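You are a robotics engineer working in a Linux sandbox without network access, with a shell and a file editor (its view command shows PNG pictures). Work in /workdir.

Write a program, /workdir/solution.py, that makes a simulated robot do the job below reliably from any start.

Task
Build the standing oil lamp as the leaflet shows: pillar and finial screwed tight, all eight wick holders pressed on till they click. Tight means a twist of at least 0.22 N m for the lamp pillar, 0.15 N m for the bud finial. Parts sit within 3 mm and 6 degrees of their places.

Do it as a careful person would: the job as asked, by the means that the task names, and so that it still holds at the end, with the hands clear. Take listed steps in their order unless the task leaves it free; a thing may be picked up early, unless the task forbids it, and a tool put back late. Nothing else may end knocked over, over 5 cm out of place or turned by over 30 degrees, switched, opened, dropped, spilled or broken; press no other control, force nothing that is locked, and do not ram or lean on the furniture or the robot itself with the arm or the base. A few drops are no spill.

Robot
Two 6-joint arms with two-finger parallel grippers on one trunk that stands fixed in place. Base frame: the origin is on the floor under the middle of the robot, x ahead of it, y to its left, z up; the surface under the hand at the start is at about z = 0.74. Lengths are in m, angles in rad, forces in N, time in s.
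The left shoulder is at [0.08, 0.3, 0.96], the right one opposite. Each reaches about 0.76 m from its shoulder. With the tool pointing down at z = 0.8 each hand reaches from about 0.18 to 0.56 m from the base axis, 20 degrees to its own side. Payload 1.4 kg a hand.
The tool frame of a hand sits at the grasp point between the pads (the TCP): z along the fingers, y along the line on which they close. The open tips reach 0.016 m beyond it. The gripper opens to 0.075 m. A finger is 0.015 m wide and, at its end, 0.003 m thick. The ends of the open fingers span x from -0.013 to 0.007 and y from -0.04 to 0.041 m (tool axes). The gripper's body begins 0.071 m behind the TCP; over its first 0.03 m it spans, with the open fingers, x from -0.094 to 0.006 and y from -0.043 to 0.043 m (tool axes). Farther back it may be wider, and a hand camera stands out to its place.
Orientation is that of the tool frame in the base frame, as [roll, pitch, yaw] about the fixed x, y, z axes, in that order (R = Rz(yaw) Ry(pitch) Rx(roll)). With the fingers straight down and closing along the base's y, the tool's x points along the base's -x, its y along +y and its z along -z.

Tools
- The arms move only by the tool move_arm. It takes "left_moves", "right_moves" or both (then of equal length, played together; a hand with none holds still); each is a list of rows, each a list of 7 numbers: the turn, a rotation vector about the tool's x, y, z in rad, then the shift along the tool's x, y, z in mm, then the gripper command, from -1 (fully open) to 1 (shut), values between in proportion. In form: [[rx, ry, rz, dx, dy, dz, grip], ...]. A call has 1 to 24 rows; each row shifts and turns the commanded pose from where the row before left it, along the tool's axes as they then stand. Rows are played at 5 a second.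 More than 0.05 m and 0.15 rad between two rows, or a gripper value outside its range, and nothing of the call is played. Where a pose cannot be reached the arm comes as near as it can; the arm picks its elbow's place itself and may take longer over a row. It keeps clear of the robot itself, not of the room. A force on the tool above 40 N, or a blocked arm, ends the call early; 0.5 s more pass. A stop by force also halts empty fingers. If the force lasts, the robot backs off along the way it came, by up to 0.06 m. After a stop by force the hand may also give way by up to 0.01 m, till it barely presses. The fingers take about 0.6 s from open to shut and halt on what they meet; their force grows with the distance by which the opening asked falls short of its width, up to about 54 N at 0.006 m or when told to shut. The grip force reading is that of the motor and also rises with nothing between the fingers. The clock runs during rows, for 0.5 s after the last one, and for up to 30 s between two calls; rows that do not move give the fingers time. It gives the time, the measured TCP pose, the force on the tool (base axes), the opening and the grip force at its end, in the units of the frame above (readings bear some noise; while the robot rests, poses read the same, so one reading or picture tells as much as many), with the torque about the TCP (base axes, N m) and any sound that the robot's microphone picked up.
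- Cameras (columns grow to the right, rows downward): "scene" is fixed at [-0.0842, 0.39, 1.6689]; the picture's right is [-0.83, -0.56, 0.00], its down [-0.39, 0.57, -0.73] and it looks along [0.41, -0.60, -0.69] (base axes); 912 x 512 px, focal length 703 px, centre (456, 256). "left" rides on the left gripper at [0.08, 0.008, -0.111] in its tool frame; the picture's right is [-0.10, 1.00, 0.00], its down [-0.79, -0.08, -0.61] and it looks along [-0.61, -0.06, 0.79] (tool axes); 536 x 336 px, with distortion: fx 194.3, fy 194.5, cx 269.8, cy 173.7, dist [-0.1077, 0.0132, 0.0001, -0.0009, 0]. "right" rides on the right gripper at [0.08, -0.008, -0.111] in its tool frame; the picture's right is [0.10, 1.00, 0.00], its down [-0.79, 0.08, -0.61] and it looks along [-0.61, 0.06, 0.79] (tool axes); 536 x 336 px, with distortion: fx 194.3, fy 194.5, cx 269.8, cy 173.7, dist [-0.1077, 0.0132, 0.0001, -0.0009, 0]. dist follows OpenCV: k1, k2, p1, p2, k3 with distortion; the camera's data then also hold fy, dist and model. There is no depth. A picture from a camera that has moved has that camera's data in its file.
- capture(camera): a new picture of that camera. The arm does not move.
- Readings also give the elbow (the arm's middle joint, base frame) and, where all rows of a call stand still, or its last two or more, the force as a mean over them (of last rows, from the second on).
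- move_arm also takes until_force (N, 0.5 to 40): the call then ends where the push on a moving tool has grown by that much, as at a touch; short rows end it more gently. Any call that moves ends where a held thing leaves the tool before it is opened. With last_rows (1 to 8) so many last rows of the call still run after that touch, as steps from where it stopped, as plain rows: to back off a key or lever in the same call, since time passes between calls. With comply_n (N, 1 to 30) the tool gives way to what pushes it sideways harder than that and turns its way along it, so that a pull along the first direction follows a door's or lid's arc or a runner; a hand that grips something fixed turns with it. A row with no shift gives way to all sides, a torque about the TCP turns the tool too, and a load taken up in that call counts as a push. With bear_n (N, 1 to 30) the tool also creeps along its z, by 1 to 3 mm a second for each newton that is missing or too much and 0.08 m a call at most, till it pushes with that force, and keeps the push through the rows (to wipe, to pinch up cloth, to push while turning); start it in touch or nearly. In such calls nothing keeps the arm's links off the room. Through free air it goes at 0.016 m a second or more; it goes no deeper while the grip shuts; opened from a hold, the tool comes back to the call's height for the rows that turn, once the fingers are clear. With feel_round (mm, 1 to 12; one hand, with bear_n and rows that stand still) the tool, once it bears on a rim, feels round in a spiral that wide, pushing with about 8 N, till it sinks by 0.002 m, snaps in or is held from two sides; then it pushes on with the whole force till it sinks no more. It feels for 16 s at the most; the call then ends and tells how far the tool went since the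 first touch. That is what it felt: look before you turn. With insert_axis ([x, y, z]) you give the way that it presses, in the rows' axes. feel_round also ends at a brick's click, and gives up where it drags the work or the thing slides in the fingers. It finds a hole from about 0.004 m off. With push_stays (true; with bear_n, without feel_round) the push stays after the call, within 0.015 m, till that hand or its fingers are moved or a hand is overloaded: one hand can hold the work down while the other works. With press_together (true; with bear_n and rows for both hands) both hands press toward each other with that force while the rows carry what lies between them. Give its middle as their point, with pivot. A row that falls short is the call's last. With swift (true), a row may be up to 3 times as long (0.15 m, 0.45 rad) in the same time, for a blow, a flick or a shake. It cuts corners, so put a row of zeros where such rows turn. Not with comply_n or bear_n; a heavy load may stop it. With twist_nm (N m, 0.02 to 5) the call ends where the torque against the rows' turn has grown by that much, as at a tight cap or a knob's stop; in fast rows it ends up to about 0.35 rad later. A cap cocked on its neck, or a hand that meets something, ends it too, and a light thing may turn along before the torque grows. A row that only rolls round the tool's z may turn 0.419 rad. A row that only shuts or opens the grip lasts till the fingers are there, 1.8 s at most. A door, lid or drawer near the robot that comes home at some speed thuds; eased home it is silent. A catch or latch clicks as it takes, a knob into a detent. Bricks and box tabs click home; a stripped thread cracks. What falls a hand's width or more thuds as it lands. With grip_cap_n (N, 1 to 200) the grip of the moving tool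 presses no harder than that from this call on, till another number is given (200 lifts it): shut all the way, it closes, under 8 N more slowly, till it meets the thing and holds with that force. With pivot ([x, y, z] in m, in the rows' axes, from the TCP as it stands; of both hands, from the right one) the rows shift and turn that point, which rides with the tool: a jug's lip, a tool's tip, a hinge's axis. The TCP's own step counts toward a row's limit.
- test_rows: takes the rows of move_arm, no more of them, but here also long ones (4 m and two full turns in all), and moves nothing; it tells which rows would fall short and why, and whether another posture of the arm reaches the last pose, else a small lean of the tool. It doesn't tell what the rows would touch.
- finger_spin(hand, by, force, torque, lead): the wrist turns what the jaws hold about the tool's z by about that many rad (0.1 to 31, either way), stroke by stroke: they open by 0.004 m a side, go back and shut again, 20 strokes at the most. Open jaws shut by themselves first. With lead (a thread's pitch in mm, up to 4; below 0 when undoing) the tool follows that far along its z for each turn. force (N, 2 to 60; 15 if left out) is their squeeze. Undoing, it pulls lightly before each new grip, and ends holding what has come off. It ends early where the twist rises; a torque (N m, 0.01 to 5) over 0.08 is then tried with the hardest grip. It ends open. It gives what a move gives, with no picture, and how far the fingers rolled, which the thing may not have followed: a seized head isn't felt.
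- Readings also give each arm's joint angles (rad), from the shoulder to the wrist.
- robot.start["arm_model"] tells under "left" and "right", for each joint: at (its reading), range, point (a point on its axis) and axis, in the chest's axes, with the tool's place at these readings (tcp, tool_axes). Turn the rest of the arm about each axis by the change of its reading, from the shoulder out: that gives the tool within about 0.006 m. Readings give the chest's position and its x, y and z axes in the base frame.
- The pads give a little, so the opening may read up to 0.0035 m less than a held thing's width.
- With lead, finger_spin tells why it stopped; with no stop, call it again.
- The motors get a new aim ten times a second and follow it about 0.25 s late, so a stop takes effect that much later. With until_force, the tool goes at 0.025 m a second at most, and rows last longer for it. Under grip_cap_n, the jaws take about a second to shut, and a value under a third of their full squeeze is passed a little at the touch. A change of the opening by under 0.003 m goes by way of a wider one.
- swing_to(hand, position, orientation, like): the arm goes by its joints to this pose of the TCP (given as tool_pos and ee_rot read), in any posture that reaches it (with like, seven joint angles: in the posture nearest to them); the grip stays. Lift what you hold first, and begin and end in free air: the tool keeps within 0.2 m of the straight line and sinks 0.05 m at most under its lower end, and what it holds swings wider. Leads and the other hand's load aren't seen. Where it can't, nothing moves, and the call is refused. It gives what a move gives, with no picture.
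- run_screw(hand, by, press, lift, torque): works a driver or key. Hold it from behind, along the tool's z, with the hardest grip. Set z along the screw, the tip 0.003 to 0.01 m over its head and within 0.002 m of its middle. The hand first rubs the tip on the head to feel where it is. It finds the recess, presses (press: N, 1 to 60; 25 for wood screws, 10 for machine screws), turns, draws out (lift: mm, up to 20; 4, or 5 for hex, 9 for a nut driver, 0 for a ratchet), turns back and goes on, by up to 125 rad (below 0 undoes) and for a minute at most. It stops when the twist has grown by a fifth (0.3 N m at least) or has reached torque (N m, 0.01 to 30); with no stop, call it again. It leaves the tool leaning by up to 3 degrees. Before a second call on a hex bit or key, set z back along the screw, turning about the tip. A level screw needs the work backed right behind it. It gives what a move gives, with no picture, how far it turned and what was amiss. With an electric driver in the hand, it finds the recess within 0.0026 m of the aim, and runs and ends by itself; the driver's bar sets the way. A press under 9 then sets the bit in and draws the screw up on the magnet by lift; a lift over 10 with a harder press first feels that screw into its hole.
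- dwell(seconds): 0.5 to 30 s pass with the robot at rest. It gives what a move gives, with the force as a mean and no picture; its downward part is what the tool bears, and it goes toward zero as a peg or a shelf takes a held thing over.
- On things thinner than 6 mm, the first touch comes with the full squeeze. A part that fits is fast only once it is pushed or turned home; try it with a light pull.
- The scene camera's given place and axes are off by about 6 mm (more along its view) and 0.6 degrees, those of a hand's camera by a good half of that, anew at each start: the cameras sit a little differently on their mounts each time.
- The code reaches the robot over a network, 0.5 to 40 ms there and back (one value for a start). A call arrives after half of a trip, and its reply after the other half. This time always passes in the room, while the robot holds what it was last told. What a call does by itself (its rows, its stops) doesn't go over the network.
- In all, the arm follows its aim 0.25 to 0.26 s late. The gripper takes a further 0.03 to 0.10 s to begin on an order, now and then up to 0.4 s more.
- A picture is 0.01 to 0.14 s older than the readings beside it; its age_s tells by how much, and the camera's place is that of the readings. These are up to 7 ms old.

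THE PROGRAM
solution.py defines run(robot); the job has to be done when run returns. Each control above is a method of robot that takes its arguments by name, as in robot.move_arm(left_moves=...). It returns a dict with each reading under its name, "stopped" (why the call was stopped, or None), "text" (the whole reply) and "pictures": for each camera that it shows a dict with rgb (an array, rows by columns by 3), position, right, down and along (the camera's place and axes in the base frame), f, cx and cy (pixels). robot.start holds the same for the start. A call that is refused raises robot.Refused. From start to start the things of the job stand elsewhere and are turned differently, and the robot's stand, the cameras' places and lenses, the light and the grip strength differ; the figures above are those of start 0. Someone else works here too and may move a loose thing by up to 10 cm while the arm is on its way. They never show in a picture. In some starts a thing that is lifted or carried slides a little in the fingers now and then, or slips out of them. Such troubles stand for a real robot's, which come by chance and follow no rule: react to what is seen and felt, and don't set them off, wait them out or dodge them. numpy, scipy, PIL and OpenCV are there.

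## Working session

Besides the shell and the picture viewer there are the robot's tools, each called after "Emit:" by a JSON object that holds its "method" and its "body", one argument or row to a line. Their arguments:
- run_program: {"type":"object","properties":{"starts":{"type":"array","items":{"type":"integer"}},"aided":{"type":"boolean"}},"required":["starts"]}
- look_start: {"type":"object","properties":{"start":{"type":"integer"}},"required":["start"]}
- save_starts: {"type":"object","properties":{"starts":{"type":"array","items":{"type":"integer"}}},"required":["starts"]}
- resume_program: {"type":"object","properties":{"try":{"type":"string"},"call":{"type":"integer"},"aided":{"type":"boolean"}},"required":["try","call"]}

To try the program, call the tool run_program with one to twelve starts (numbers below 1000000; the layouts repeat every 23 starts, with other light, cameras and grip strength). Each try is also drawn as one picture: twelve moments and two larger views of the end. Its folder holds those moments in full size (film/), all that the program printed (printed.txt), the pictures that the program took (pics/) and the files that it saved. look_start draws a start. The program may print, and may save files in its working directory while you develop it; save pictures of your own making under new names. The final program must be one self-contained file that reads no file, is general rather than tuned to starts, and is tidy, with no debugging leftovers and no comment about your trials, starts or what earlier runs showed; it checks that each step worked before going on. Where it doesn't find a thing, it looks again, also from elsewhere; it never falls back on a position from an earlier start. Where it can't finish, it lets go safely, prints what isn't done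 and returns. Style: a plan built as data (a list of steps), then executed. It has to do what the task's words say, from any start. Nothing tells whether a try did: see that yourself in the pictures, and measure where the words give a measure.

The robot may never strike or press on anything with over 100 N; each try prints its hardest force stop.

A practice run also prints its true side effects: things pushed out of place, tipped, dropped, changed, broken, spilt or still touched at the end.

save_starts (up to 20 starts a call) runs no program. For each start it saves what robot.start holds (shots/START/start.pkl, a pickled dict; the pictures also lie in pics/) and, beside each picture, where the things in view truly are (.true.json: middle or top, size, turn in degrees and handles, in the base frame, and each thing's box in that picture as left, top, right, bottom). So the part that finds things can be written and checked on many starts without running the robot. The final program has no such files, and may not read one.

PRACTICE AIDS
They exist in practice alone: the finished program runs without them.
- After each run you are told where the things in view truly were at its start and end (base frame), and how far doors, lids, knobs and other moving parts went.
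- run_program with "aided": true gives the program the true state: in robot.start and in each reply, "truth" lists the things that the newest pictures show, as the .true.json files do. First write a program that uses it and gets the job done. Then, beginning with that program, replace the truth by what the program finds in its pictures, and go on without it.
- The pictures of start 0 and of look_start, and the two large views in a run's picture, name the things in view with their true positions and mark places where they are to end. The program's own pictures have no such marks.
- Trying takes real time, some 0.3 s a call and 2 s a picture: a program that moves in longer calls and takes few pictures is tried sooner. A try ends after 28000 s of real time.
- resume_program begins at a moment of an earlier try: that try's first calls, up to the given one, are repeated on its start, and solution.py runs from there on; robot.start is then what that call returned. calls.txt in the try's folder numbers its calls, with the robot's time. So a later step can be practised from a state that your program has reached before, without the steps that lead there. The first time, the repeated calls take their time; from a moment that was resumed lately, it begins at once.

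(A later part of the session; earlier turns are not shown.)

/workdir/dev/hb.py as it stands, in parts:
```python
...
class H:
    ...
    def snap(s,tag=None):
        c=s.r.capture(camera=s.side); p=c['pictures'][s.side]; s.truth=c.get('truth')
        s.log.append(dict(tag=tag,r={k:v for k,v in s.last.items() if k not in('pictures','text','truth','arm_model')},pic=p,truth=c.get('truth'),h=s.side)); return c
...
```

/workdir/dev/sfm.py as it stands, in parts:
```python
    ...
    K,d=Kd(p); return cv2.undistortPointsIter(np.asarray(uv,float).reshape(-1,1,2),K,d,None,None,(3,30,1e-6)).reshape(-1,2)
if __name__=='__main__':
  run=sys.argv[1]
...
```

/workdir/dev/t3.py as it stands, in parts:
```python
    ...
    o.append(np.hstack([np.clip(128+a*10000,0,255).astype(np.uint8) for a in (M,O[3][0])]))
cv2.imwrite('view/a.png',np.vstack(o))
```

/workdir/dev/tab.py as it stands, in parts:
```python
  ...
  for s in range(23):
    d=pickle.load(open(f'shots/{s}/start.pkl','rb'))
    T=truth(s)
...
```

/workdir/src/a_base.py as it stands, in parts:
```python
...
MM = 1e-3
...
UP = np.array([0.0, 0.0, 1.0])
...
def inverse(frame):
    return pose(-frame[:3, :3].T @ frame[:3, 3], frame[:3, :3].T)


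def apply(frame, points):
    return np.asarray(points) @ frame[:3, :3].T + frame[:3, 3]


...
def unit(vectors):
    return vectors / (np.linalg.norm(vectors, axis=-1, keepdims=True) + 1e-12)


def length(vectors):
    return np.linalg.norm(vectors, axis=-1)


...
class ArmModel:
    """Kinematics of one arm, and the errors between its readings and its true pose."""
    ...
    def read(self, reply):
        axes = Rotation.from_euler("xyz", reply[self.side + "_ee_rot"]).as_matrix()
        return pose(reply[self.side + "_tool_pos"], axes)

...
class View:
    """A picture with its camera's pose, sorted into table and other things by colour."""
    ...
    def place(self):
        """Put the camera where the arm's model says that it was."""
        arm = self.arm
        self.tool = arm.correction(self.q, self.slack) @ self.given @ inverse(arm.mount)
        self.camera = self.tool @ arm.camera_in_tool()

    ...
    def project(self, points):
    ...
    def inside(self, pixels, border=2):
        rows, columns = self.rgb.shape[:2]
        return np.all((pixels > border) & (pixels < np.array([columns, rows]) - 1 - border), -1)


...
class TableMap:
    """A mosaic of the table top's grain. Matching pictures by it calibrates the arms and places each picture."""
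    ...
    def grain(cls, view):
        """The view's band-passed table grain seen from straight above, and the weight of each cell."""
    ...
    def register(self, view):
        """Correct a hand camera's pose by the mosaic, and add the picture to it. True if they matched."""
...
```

Emit:
{"method": "run_program", "body": {
  "starts": [0,8],
  "aided": true
}}

```text
start 0: the program ran to its end; ended at 158 s after 107 calls; force stops 1, the hardest at 47 N; side effects: none; picture: runs/006_start0/film.png
truly, at the start (base frame, m): oil lamp foot middle [0.44, -0.35, 0.797], turned -81.0 degrees; drip plate middle [0.45, -0.505, 0.752], turned -90.0 degrees; pot-shaped knop middle [0.313, -0.215, 0.755], turned 178.0 degrees; ribbed ring middle [0.422, -0.014, 0.749], turned -72.0 degrees; five-beaked oil dish middle [0.428, -0.17, 0.752], turned -90.0 degrees; lamp baluster middle [0.548, -0.113, 0.756], turned -40.0 degrees; three-beaked oil dish middle [0.45, -0.67, 0.751], turned 86.0 degrees; lamp pillar middle [0.331, -0.573, 0.804], turned -10.0 degrees; bud finial middle [0.31, -0.681, 0.764], turned 163.0 degrees; wick holder middle [0.219, -0.263, 0.755], turned -85.0 degrees; wick holder middle [0.218, -0.563, 0.755], turned 172.0 degrees; wick holder middle [0.228, -0.158, 0.755], turned 114.0 degrees; wick holder middle [0.278, -0.638, 0.755], turned 111.0 degrees; wick holder middle [0.523, -0.165, 0.755], turned -111.0 degrees; wick holder middle [0.264, -0.117, 0.755], turned -75.0 degrees; wick holder middle [0.311, -0.167, 0.755], turned -170.0 degrees
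truly, at the end (base frame, m): oil lamp foot middle [0.44, -0.35, 0.797], turned -81.0 degrees; drip plate middle [0.45, -0.505, 0.752], turned -90.0 degrees; pot-shaped knop middle [0.313, -0.215, 0.755], turned 178.0 degrees; ribbed ring middle [0.422, -0.014, 0.749], turned -72.0 degrees; five-beaked oil dish middle [0.428, -0.17, 0.752], turned -90.0 degrees; lamp baluster middle [0.548, -0.113, 0.756], turned -40.0 degrees; three-beaked oil dish middle [0.45, -0.67, 0.751], turned 86.0 degrees; lamp pillar middle [0.331, -0.573, 0.804], turned -10.0 degrees; wick holder middle [0.219, -0.263, 0.755], turned -85.0 degrees; wick holder middle [0.228, -0.158, 0.755], turned 114.0 degrees; wick holder middle [0.523, -0.165, 0.755], turned -111.0 degrees; wick holder middle [0.264, -0.117, 0.755], turned -75.0 degrees; wick holder middle [0.311, -0.167, 0.755], turned -170.0 degrees; wick holder middle [0.285, -0.542, 0.755], turned -62.0 degrees; wick holder board middle [0.293, -0.35, 0.748], turned -90.0 degrees; leaflet middle [0.619, -0.409, 0.883], turned -92.0 degrees
stopped: stopped in row 10 (right hand): the force on the tool passed its limit at 47 N (the readings are from after the stop); the commanded pose is now the measured one
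-1 0.0748 0.2
-0.5 0.0562 0.2
0 0.0377 0.1
0.5 0.019 0.1
1 0.0 42.1
plain [-26.69 139.87 -23.86   5.41  14.1   22.33]
  corr [-2.06  0.01 -0.98 -0.2   0.38 -0.93]
  corr [ 1.78 -0.49 -0.79 -0.09  0.07 -0.24]
  corr [ 1.37 -0.92 -0.69 -0.1   0.07 -0.13]
  corr [-0.31 -1.02 -0.63  0.07  0.15  0.39]
plain [-80.56 116.59  -9.9    4.8   12.66  17.38]
  dither [-82.95 117.87 -10.69   4.96  13.18  18.22]
plain [-80.77 105.51  -2.6    5.01  13.89  18.7 ]
  corr [-0.8   1.19  1.06 -0.06  0.26 -0.18]
  corr [-0.04 -0.08 -0.58  0.13 -0.09 -0.35]
  corr [ 1.21  0.39  0.27  0.16 -0.26 -0.35]
  corr [ 1.26  1.05  0.68  0.11 -0.42 -0.18]
plain [ -4.84 132.15 -41.75   5.15  13.    17.  ]
  dither [ -5.61 131.69 -42.31   4.81  13.38  17.68]
plain [-60.07 125.25 -24.71   4.44  14.1   17.4 ]
  corr [-0.26  3.1  -2.42  1.    0.46  0.02]
  corr [ 2.19  0.61  3.36  0.39 -0.96 -0.1 ]
  corr [ 3.13 -0.02  2.42 -0.2  -0.72  0.41]
  corr [-0.66 -1.13 -0.42 -0.42  0.08  0.3 ]
plain [ -5.13  98.31 -18.42   4.59  13.06  17.41]
  dither [ -7.16 100.17 -17.55   4.85  13.52  17.79]
plain [-27.43 116.14 -25.55   4.51  12.67  17.48]
  corr [-3.57  2.09 -0.96  0.77  1.54  0.2 ]
  corr [ 0.83  1.13  0.54  0.42 -0.36  0.14]
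  corr [ 1.62 -0.03  1.56 -0.17 -0.46  0.18]
  corr [ 1.16 -1.09  1.43 -0.14 -0.41  0.13]
plain [-56.92 115.85 -16.29   4.7   13.12  18.85]
  dither [-58.21 115.11 -16.15   4.86  13.49  18.1 ]

start 8: the program ran to its end; ended at 189 s after 107 calls; force stops 0; side effects: none; picture: runs/006_start8/film.png
truly, at the start (base frame, m): oil lamp foot middle [0.469, -0.353, 0.797], turned -90.0 degrees; drip plate middle [0.494, -0.519, 0.752], turned 51.0 degrees; pot-shaped knop middle [0.367, -0.156, 0.755], turned -92.0 degrees; ribbed ring middle [0.343, -0.073, 0.749], turned -45.0 degrees; five-beaked oil dish middle [0.48, -0.186, 0.752], turned -85.0 degrees; lamp baluster middle [0.443, -0.009, 0.756], turned 128.0 degrees; three-beaked oil dish middle [0.448, -0.682, 0.751], turned 20.0 degrees; lamp pillar middle [0.291, -0.553, 0.804], turned -128.0 degrees; bud finial middle [0.267, -0.439, 0.764], turned -113.0 degrees; wick holder middle [0.298, -0.606, 0.755], turned -15.0 degrees; wick holder middle [0.266, -0.226, 0.755], turned -96.0 degrees; wick holder middle [0.318, -0.416, 0.768], turned -39.0 degrees; wick holder middle [0.324, -0.459, 0.755], turned -134.0 degrees; wick holder middle [0.292, -0.188, 0.755], turned 129.0 degrees; wick holder middle [0.269, -0.1, 0.755], turned -65.0 degrees; wick holder middle [0.277, -0.308, 0.755], turned 101.0 degrees
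truly, at the end (base frame, m): oil lamp foot middle [0.469, -0.353, 0.797], turned -90.0 degrees; drip plate middle [0.494, -0.519, 0.752], turned 51.0 degrees; pot-shaped knop middle [0.367, -0.156, 0.755], turned -92.0 degrees; ribbed ring middle [0.343, -0.073, 0.749], turned -45.0 degrees; five-beaked oil dish middle [0.48, -0.186, 0.752], turned -85.0 degrees; lamp baluster middle [0.443, -0.009, 0.756], turned 128.0 degrees; three-beaked oil dish middle [0.448, -0.682, 0.751], turned 20.0 degrees; lamp pillar middle [0.291, -0.553, 0.804], turned -128.0 degrees; bud finial middle [0.267, -0.439, 0.764], turned -113.0 degrees; wick holder middle [0.298, -0.606, 0.755], turned -15.0 degrees; wick holder middle [0.266, -0.226, 0.755], turned -96.0 degrees; wick holder middle [0.318, -0.416, 0.768], turned -39.0 degrees; wick holder middle [0.324, -0.459, 0.755], turned -134.0 degrees; wick holder middle [0.292, -0.188, 0.755], turned 129.0 degrees; wick holder middle [0.269, -0.1, 0.755], turned -65.0 degrees; wick holder middle [0.277, -0.308, 0.755], turned 101.0 degrees
-1 0.0751 0.0
-0.5 0.0562 0.0
0 0.038 0.2
0.5 0.019 0.0
1 0.0 43.3
plain [-105.2   -16.09  155.85   -6.63   -5.9   -25.62]
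  corr [-0.24  4.57  0.19  0.48  0.54 -1.1 ]
  corr [-1.11  1.72  0.59  0.4   0.41 -0.12]
  corr [-0.49 -0.92  0.17 -0.18  0.17 -0.12]
  corr [ 1.   -1.1   0.35 -0.2  -0.17  0.29]
plain [-19.32 -85.8   79.95  -3.06  -5.03 -45.1 ]
  dither [-25.16 -87.5   77.09  -4.11  -3.69 -44.76]
plain [-12.98 -65.98  72.32  -4.18  -3.61 -43.76]
  corr [-0.25 -3.46  2.59 -0.58 -0.09 -1.34]
  corr [ 1.05 -0.77  0.88 -0.39  0.27  0.09]
  corr [ 2.44  1.04 -1.17 -0.13 -0.33  0.26]
  corr [ 1.12  3.11  0.02  0.13 -0.43  0.49]
plain [-213.86  -14.21   90.21   -4.6    -3.6   -45.1 ]
  dither [-213.57  -13.51   90.1    -4.41   -3.79  -44.58]
plain [-110.64  -60.58   81.35   -3.99   -3.01  -43.97]
  corr [ 3.97 -4.82  3.21 -0.93 -0.21 -1.17]
  corr [ 3.33  3.77  0.01 -0.27 -0.39  0.03]
  corr [-1.11  5.15 -0.04  0.51  0.04  0.03]
  corr [-3.91  2.18 -0.11  0.29  0.07  0.03]
plain [-140.89   52.     68.59   -3.82   -3.64  -43.77]
  dither [-143.39   53.58   67.11   -3.83   -3.25  -43.36]
plain [-130.12  -14.35   61.25   -3.31   -3.24  -51.62]
  corr [-3.35  0.24  1.31 -0.71  0.33  0.26]
  corr [-1.23 -2.24  1.88 -0.55 -0.09  0.31]
  corr [ 2.79 -2.33  2.52 -0.38 -0.82  0.19]
  corr [ 2.98  1.62 -0.36  0.7  -0.48  0.29]
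plain [-69.1  -52.78  61.52  -3.56  -3.41 -50.11]
  dither [-70.31 -52.76  61.73  -3.7   -3.23 -50.81]
```

```bash
cd /workdir; python3 - <<'E'
import pickle,numpy as np,cv2
np.set_printoptions(precision=2,suppress=True,linewidth=170)
for run in ('runs/006_start0','runs/006_start8'):
    st,log=pickle.load(open(run+'/log.pkl','rb'))
    for i,l in enumerate(log[:36]): print(i,l['tag'][0][:10],l['tag'][1],np.array(l['r']['right_tool_pos']),np.array(l['r']['right_joint angles']),[k for k in l['r'] if k not in st and 'mean' not in k and 'allow' not in k]) if (i<16 or run[-1]=='0' and i<22) else 0
E
cat runs/006_start8/calls.txt | head -12
```

```text
0 oil lamp f [0.44, -0.35, 0.797] [ 0.46 -0.4   0.82] [-0.33  0.81  0.    1.34  1.05  1.57  0.86] []
1 oil lamp f [0.44, -0.35, 0.797] [ 0.45 -0.35  0.89] [-0.13  0.21  0.    2.    0.39  1.59  0.08] []
2 oil lamp f [0.44, -0.35, 0.797] [ 0.42 -0.35  0.89] [-0.13  0.02  0.    2.27  0.2   1.58  0.07] []
3 drip plate [0.45, -0.505, 0.752] [ 0.46 -0.51  0.79] [-0.48  0.59  0.    1.92  0.08  1.58  0.07] []
4 drip plate [0.45, -0.505, 0.752] [ 0.43 -0.49  0.78] [-0.48  0.48  0.    2.19 -0.18  1.58  0.07] []
5 pot-shaped [0.313, -0.215, 0.755] [ 0.36 -0.2   0.8 ] [0.33 0.58 0.   1.83 0.78 1.59 0.07] []
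6 pot-shaped [0.313, -0.215, 0.755] [ 0.34 -0.2   0.79] [ 0.33  0.13  0.    2.6  -0.14  1.58  0.07] []
7 pot-shaped [0.313, -0.215, 0.755] [ 0.28 -0.22  0.83] [ 0.33 -0.32  0.    2.83  0.03  1.57  0.06] ['right hand out of reach, approached as far as the arm can']
8 ribbed rin [0.422, -0.014, 0.749] [0.44 0.   0.81] [0.67 0.66 0.   1.69 0.24 1.59 0.08] []
9 ribbed rin [0.422, -0.014, 0.749] [ 0.4  -0.03  0.82] [ 0.67  0.43  0.    2.06 -0.01  1.58  0.08] []
10 five-beake [0.428, -0.17, 0.752] [ 0.43 -0.1   0.97] [ 0.54  0.72  0.    0.86  1.51  1.54 -0.65] ['right hand out of reach, approached as far as the arm can']
11 five-beake [0.428, -0.17, 0.752] [ 0.43 -0.11  0.97] [ 0.54  0.73  0.    0.85  1.53  1.54 -0.65] ['right hand out of reach, approached as far as the arm can']
12 five-beake [0.428, -0.17, 0.752] [ 0.43 -0.11  0.97] [ 0.54  0.73  0.    0.85  1.53  1.54 -0.65] ['right hand out of reach, approached as far as the arm can']
13 three-beak [0.45, -0.67, 0.751] [ 0.41 -0.15  0.88] [ 0.47  0.55  0.    1.5   1.07  1.54 -0.74] []
14 three-beak [0.45, -0.67, 0.751] [ 0.44 -0.21  0.78] [ 0.31  0.66  0.    1.8   0.5   1.65 -0.51] []
15 lamp pilla [0.331, -0.573, 0.804] [ 0.17 -0.24  0.9 ] [ 0.76 -0.26  0.    2.38  1.26  1.51 -1.38] []
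16 lamp pilla [0.331, -0.573, 0.804] [ 0.37 -0.23  0.82] [ 0.29  0.28  0.    2.17  0.42  1.63 -0.21] []
17 lamp pilla [0.331, -0.573, 0.804] [ 0.21 -0.15  0.86] [ 0.84 -0.07  0.    2.39  0.71  1.56 -0.32] ['right hand out of reach, approached as far as the arm can']
18 bud finial [0.31, -0.681, 0.764] [ 0.43 -0.2   0.78] [0.32 0.58 0.   1.9  0.38 1.73 0.07] ['stops so far', 'stopped in row 10 (right hand)']
19 bud finial [0.31, -0.681, 0.764] [ 0.4  -0.21  0.83] [ 0.2   0.34  0.    2.01  0.54  1.32 -0.52] ['stops so far']
20 wick holde [0.219, -0.263, 0.755] [ 0.03 -0.06  0.89] [1.45 0.24 0.   2.02 1.04 1.33 0.5 ] ['right hand out of reach, approached as far as the arm can', 'stops so far']
21 wick holde [0.219, -0.263, 0.755] [ 0.02 -0.09  0.91] [1.55 0.11 0.   2.05 1.13 1.39 0.39] ['stops so far']
0 oil lamp f [0.469, -0.353, 0.797] [ 0.49 -0.3   0.82] [ 0.1   0.78  0.    1.36  0.97  1.57 -1.15] []
1 oil lamp f [0.469, -0.353, 0.797] [ 0.49 -0.36  0.9 ] [-0.13  0.29  0.    1.88  0.35  1.57  0.  ] []
2 oil lamp f [0.469, -0.353, 0.797] [ 0.46 -0.35  0.9 ] [-0.13  0.11  0.    2.17  0.15  1.57  0.01] []
3 drip plate [0.494, -0.519, 0.752] [ 0.51 -0.53  0.8 ] [-0.47  0.73  0.    1.67  0.13  1.57  0.01] []
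4 drip plate [0.494, -0.519, 0.752] [ 0.48 -0.51  0.79] [-0.47  0.59  0.    1.98 -0.15  1.57  0.01] []
5 pot-shaped [0.367, -0.156, 0.755] [ 0.38 -0.09  0.79] [ 0.66  0.69  0.    1.66  0.77  1.57 -0.76] []
6 pot-shaped [0.367, -0.156, 0.755] [ 0.4  -0.14  0.8 ] [ 0.44  0.34  0.    2.31 -0.13  1.57  0.01] []
7 pot-shaped [0.367, -0.156, 0.755] [ 0.35 -0.16  0.8 ] [ 0.44  0.16  0.    2.63 -0.37  1.57  0.01] []
8 ribbed rin [0.343, -0.073, 0.749] [ 0.39 -0.03  0.78] [0.67 0.93 0.   1.25 0.94 1.57 0.02] []
9 ribbed rin [0.343, -0.073, 0.749] [ 0.38 -0.05  0.78] [ 0.68  0.47  0.    2.22 -0.18  1.58  0.03] []
10 ribbed rin [0.343, -0.073, 0.749] [ 0.34 -0.08  0.79] [ 0.67  0.29  0.    2.54 -0.4   1.57  0.02] []
11 five-beake [0.48, -0.186, 0.752] [ 0.48 -0.12  0.8 ] [ 0.49  0.9   0.    1.26  0.96  1.57 -1.15] []
12 five-beake [0.48, -0.186, 0.752] [ 0.5  -0.18  0.8 ] [0.27 0.57 0.   1.95 0.   1.57 0.01] []
13 five-beake [0.48, -0.186, 0.752] [ 0.47 -0.19  0.79] [ 0.27  0.45  0.    2.23 -0.25  1.57  0.01] []
14 lamp balus [0.443, -0.009, 0.756] [0.47 0.02 0.78] [0.65 0.8  0.   1.62 0.1  1.58 0.02] []
15 lamp balus [0.443, -0.009, 0.756] [ 0.43 -0.02  0.81] [ 0.65  0.55  0.    2.   -0.13  1.57  0.02] []
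1 4.0 s move_arm
2 4.0 s capture
3 8.4 s move_arm
4 8.5 s capture
5 10.5 s move_arm
6 10.6 s capture
7 14.0 s move_arm
8 14.1 s capture
9 17.1 s move_arm
10 17.1 s capture
11 22.6 s move_arm
12 23.5 s move_arm
```

View /workdir/runs/006_start0/film.png

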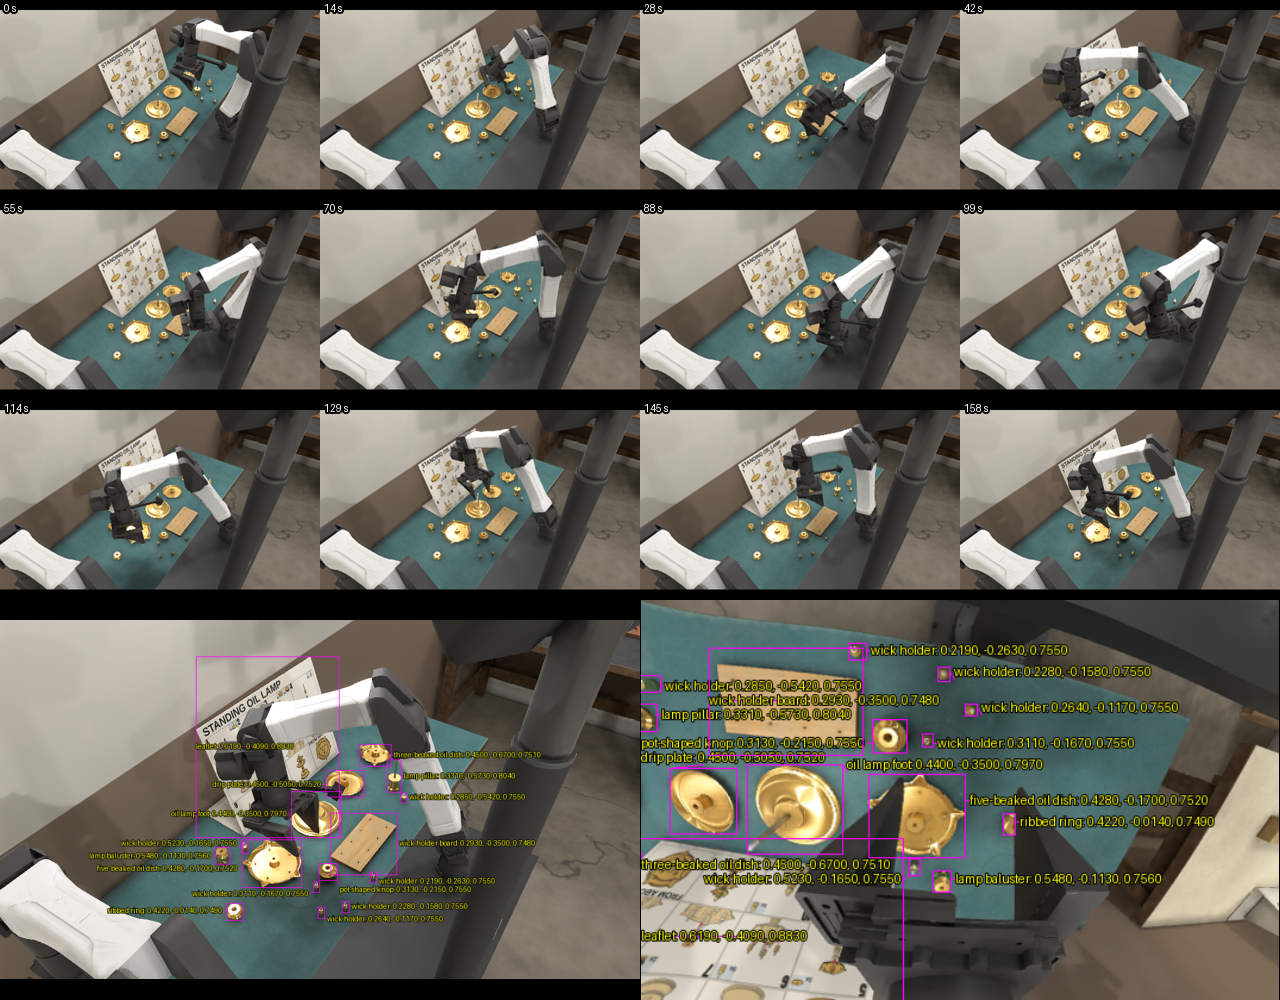

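```bash
cd /workdir; cat > dev/crop.py <<'E'
import sys,pickle
sys.path.insert(0,'src')
from a_base import *
def views(run,errs,reg=True):
    st,log=pickle.load(open(run+'/log.pkl','rb')); arm=ArmModel(st,'right'); arm.errors=pickle.load(open(errs,'rb'))
    return st,log,[View(l['pic'],arm,l['r']) for l in log]
def virt(v,c,size,n=360):
    # upright virtual pinhole view aimed at c
    z=unit(c-v.eye); x=unit(np.cross(z,UP)); y=np.cross(z,x); g=(np.mgrid[:n,:n]-(n-1)/2)*size/n
    P=c+g[1][...,None]*x+g[0][...,None]*y
    return cv2.remap(v.rgb,v.project(P).astype(np.float32),None,cv2.INTER_CUBIC).clip(0,255).astype(np.uint8)[...,::-1].copy()
def sheet(ims,cols):
    ims=ims+[ims[0]*0]*(-len(ims)%cols); return np.vstack([np.hstack(ims[i:i+cols]) for i in range(0,len(ims),cols)])
if __name__=='__main__':
    ims=[]
    for s,ids in ((0,range(0,10)),(8,range(0,20))):
        st,log,V=views(f'runs/006_start{s}',f'runs/005_start{s}/errors.pkl')
        for i in ids:
            t=[t for t in st['truth'] if t['name']==log[i]['tag'][0]][0]; c=np.array(log[i]['tag'][1])
            im=virt(V[i],c,max(t['size'])*1.25+.012,300); cv2.putText(im,'%d/%d %.0f el%.0f'%(s,i,length(c-V[i].eye)/MM,np.degrees(np.arcsin(unit(V[i].eye-c)[2]))),(3,14),0,.5,(255,255,255),1); ims.append(im)
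    cv2.imwrite('view/a.png',sheet(ims,6))
E
python3 dev/crop.py
```

```text
(no output)
```

View /workdir/view/a.png

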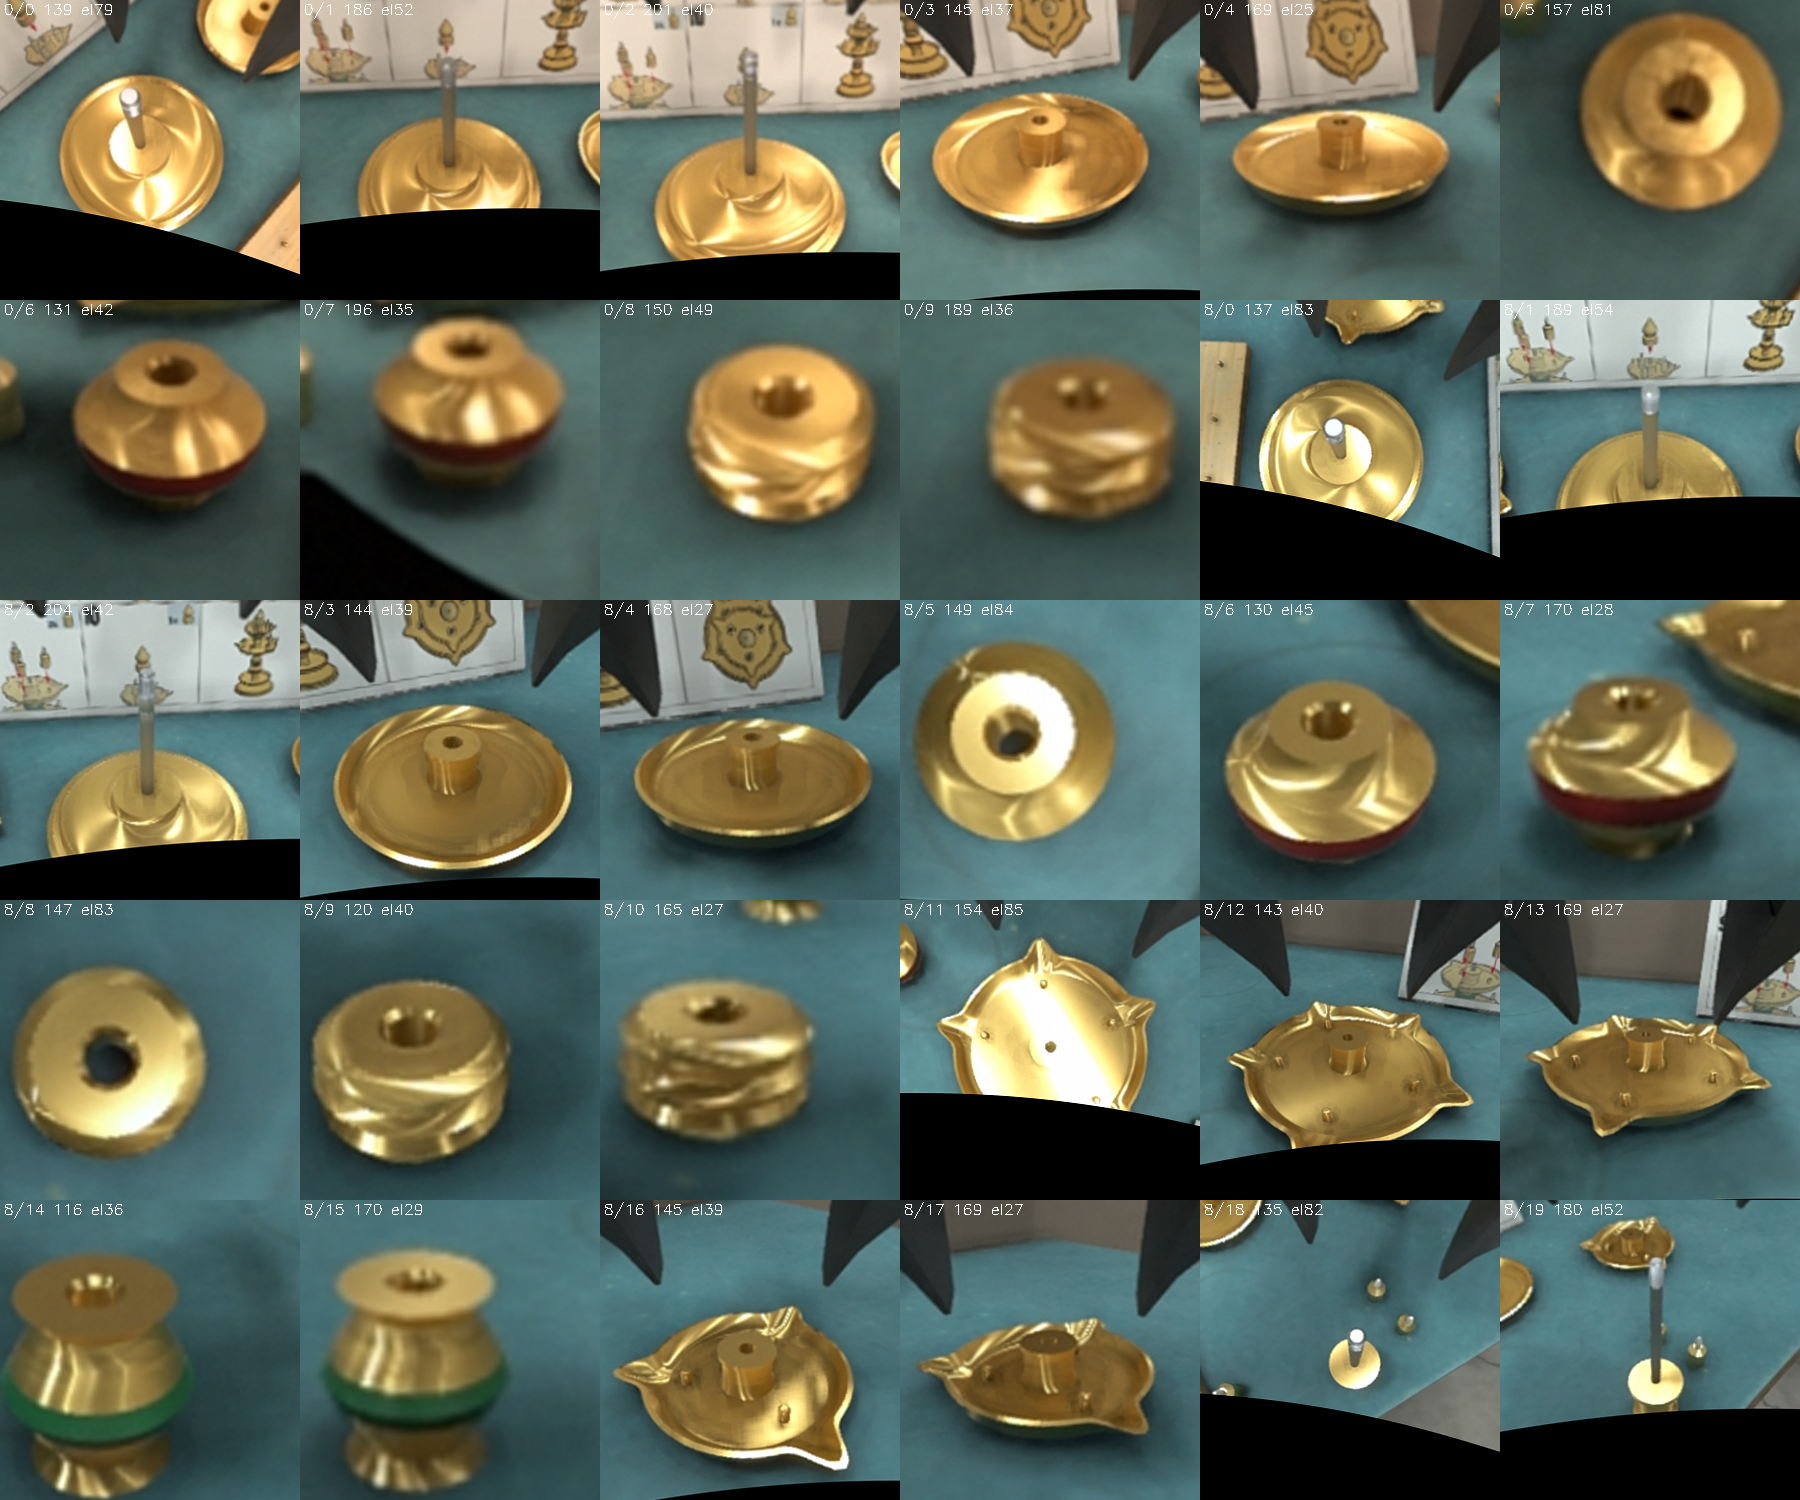

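```bash
cd /workdir; cat > dev/t5.py <<'E'
from crop import *
ims=[]
def plane(v,M,o,a,b,ra,rb,res):
    A,B=np.meshgrid(np.arange(*ra,res),np.arange(*rb,res)); P=apply(M,(np.array(o)+A[...,None]*np.array(a)+B[...,None]*np.array(b))*MM)
    im=cv2.remap(v.rgb,v.project(P).astype(np.float32),None,cv2.INTER_CUBIC); im=(255*(im.clip(0,255)/255)**.6).astype(np.uint8)[...,::-1].copy()
    for x in range(ra[0]//20*20,ra[1],20):
        cv2.line(im,(int((x-ra[0])/res),0),(int((x-ra[0])/res),9999),(0,0,255) if x==0 else (0,200,0),1); cv2.putText(im,str(x),(int((x-ra[0])/res),10),0,.35,(255,0,0))
    for x in range(rb[0]//20*20,rb[1],20):
        cv2.line(im,(0,int((x-rb[0])/res)),(9999,int((x-rb[0])/res)),(0,0,255) if x==0 else (0,200,0),1); cv2.putText(im,str(x),(0,int((x-rb[0])/res)),0,.35,(255,0,0))
    return im
for s in (10,12):
    st=pickle.load(open(f'shots/{s}/start.pkl','rb')); arm=ArmModel(st,'right'); v=View(st['pictures']['scene'])
    ims.append(plane(v,arm.read(st),(0,-38,0),(1,0,0),(0,0,1),(-130,120),(-280,40),.5))
st,log,V=views('runs/006_start8','runs/005_start8/errors.pkl')
G=[(v,l) for v,l in zip(V,log) if l['tag'][0]=='grip']
v=G[0][0]
a=plane(v,v.tool,(0,37.5,0),(1,0,0),(0,0,1),(-100,25),(-130,30),.25)
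b=plane(v,v.tool,(6,0,0),(0,1,0),(0,0,1),(-70,70),(-130,30),.25)
cv2.imwrite('view/a.png',np.vstack([np.hstack(ims+[ims[0][:,:60]*0]),np.hstack([a,b])]))
E
python3 dev/t5.py
```

```text
(no output)
```

View /workdir/view/a.png

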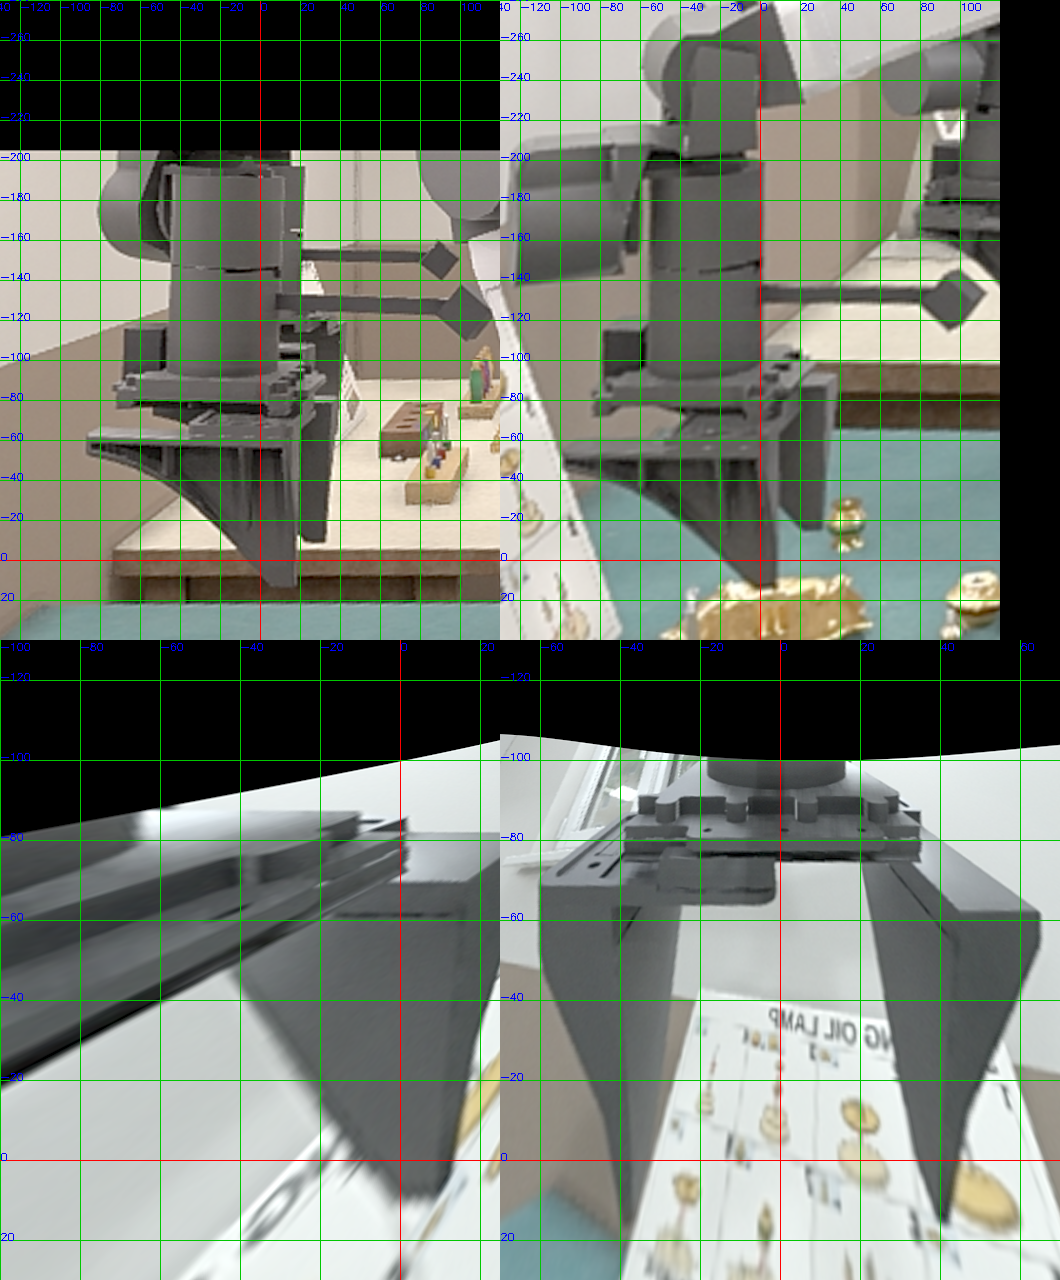

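```bash
cd /workdir; cat > dev/mkviews.py <<'E'
# register all logged views of starts 0 and 8 to a map; store poses
from crop import *
for s,j1 in ((0,.8),(8,-1.05)):
    st,log=pickle.load(open(f'runs/005_start{s}/log.pkl','rb')); log2=pickle.load(open(f'runs/006_start{s}/log.pkl','rb'))[1]
    arm=ArmModel(st,'right'); arm.errors=pickle.load(open(f'runs/005_start{s}/errors.pkl','rb')); arm.errors[0]=j1*DEG
    pickle.dump(arm.errors,open(f'dev/errors{s}.pkl','wb'))
    L=[l for l in log if l['tag']!='back'][:45]+log2; V=[View(l['pic'],arm,l['r']) for l in L]; tm=TableMap()
    for v in V[:45]: tm.add(tm.grain(v))
    out=[]
    for v,l in zip(V,L):
        if tm.register(v): out.append((l['pic'],l['r'],v.slack))
    print(len(out),len(V)); pickle.dump((st,arm.errors,out),open(f'dev/views{s}.pkl','wb'))
E
python3 dev/mkviews.py; cat >> dev/crop.py <<'E'
def load(s):
    st,e,out=pickle.load(open(f'dev/views{s}.pkl','rb')); arm=ArmModel(st,'right'); arm.errors=e; V=[]
    for p,r,sl in out:
        v=View(p,arm,r); v.slack=sl; v.place(); V.append(v)
    return st,V
def visible(v,c):
    u=v.project(np.array(c)); l=apply(inverse(v.tool),c); return v.inside(u,15) and not (u[1]>150 and abs(u[0]-268)>35 and abs(u[0]-268)<140) and not(u[1]>235 and abs(u[0]-268)<140)
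E
cat > dev/t6.py <<'E'
from crop import *
ims=[]
for s in (0,8):
    st,V=load(s)
    for name,k in (('lamp pillar',0),('bud finial',0),('wick holder',0),('wick holder',2)):
        t=[t for t in st['truth'] if t['name']==name][k]; c=np.array(t['centre'])
        if 'pil' in name: c[2]=.765
        W=[v for v in V if visible(v,c)]; el=lambda v:np.degrees(np.arcsin(unit(v.eye-c)[2]))
        for lo,hi in ((0,38),(38,60),(60,90)):
            w=[v for v in W if lo<el(v)<hi]
            v=min(w or W,key=lambda v:length(v.eye-c))
            im=virt(v,c,.07 if 'wick' not in name else .05,250); cv2.putText(im,'%d %.0f el%.0f'%(s,length(c-v.eye)/MM,el(v)),(3,14),0,.5,(255,255,255),1); ims.append(im)
cv2.imwrite('view/a.png',sheet(ims,6))
E
python3 dev/t6.py
```

```text
75 76
79 80
```

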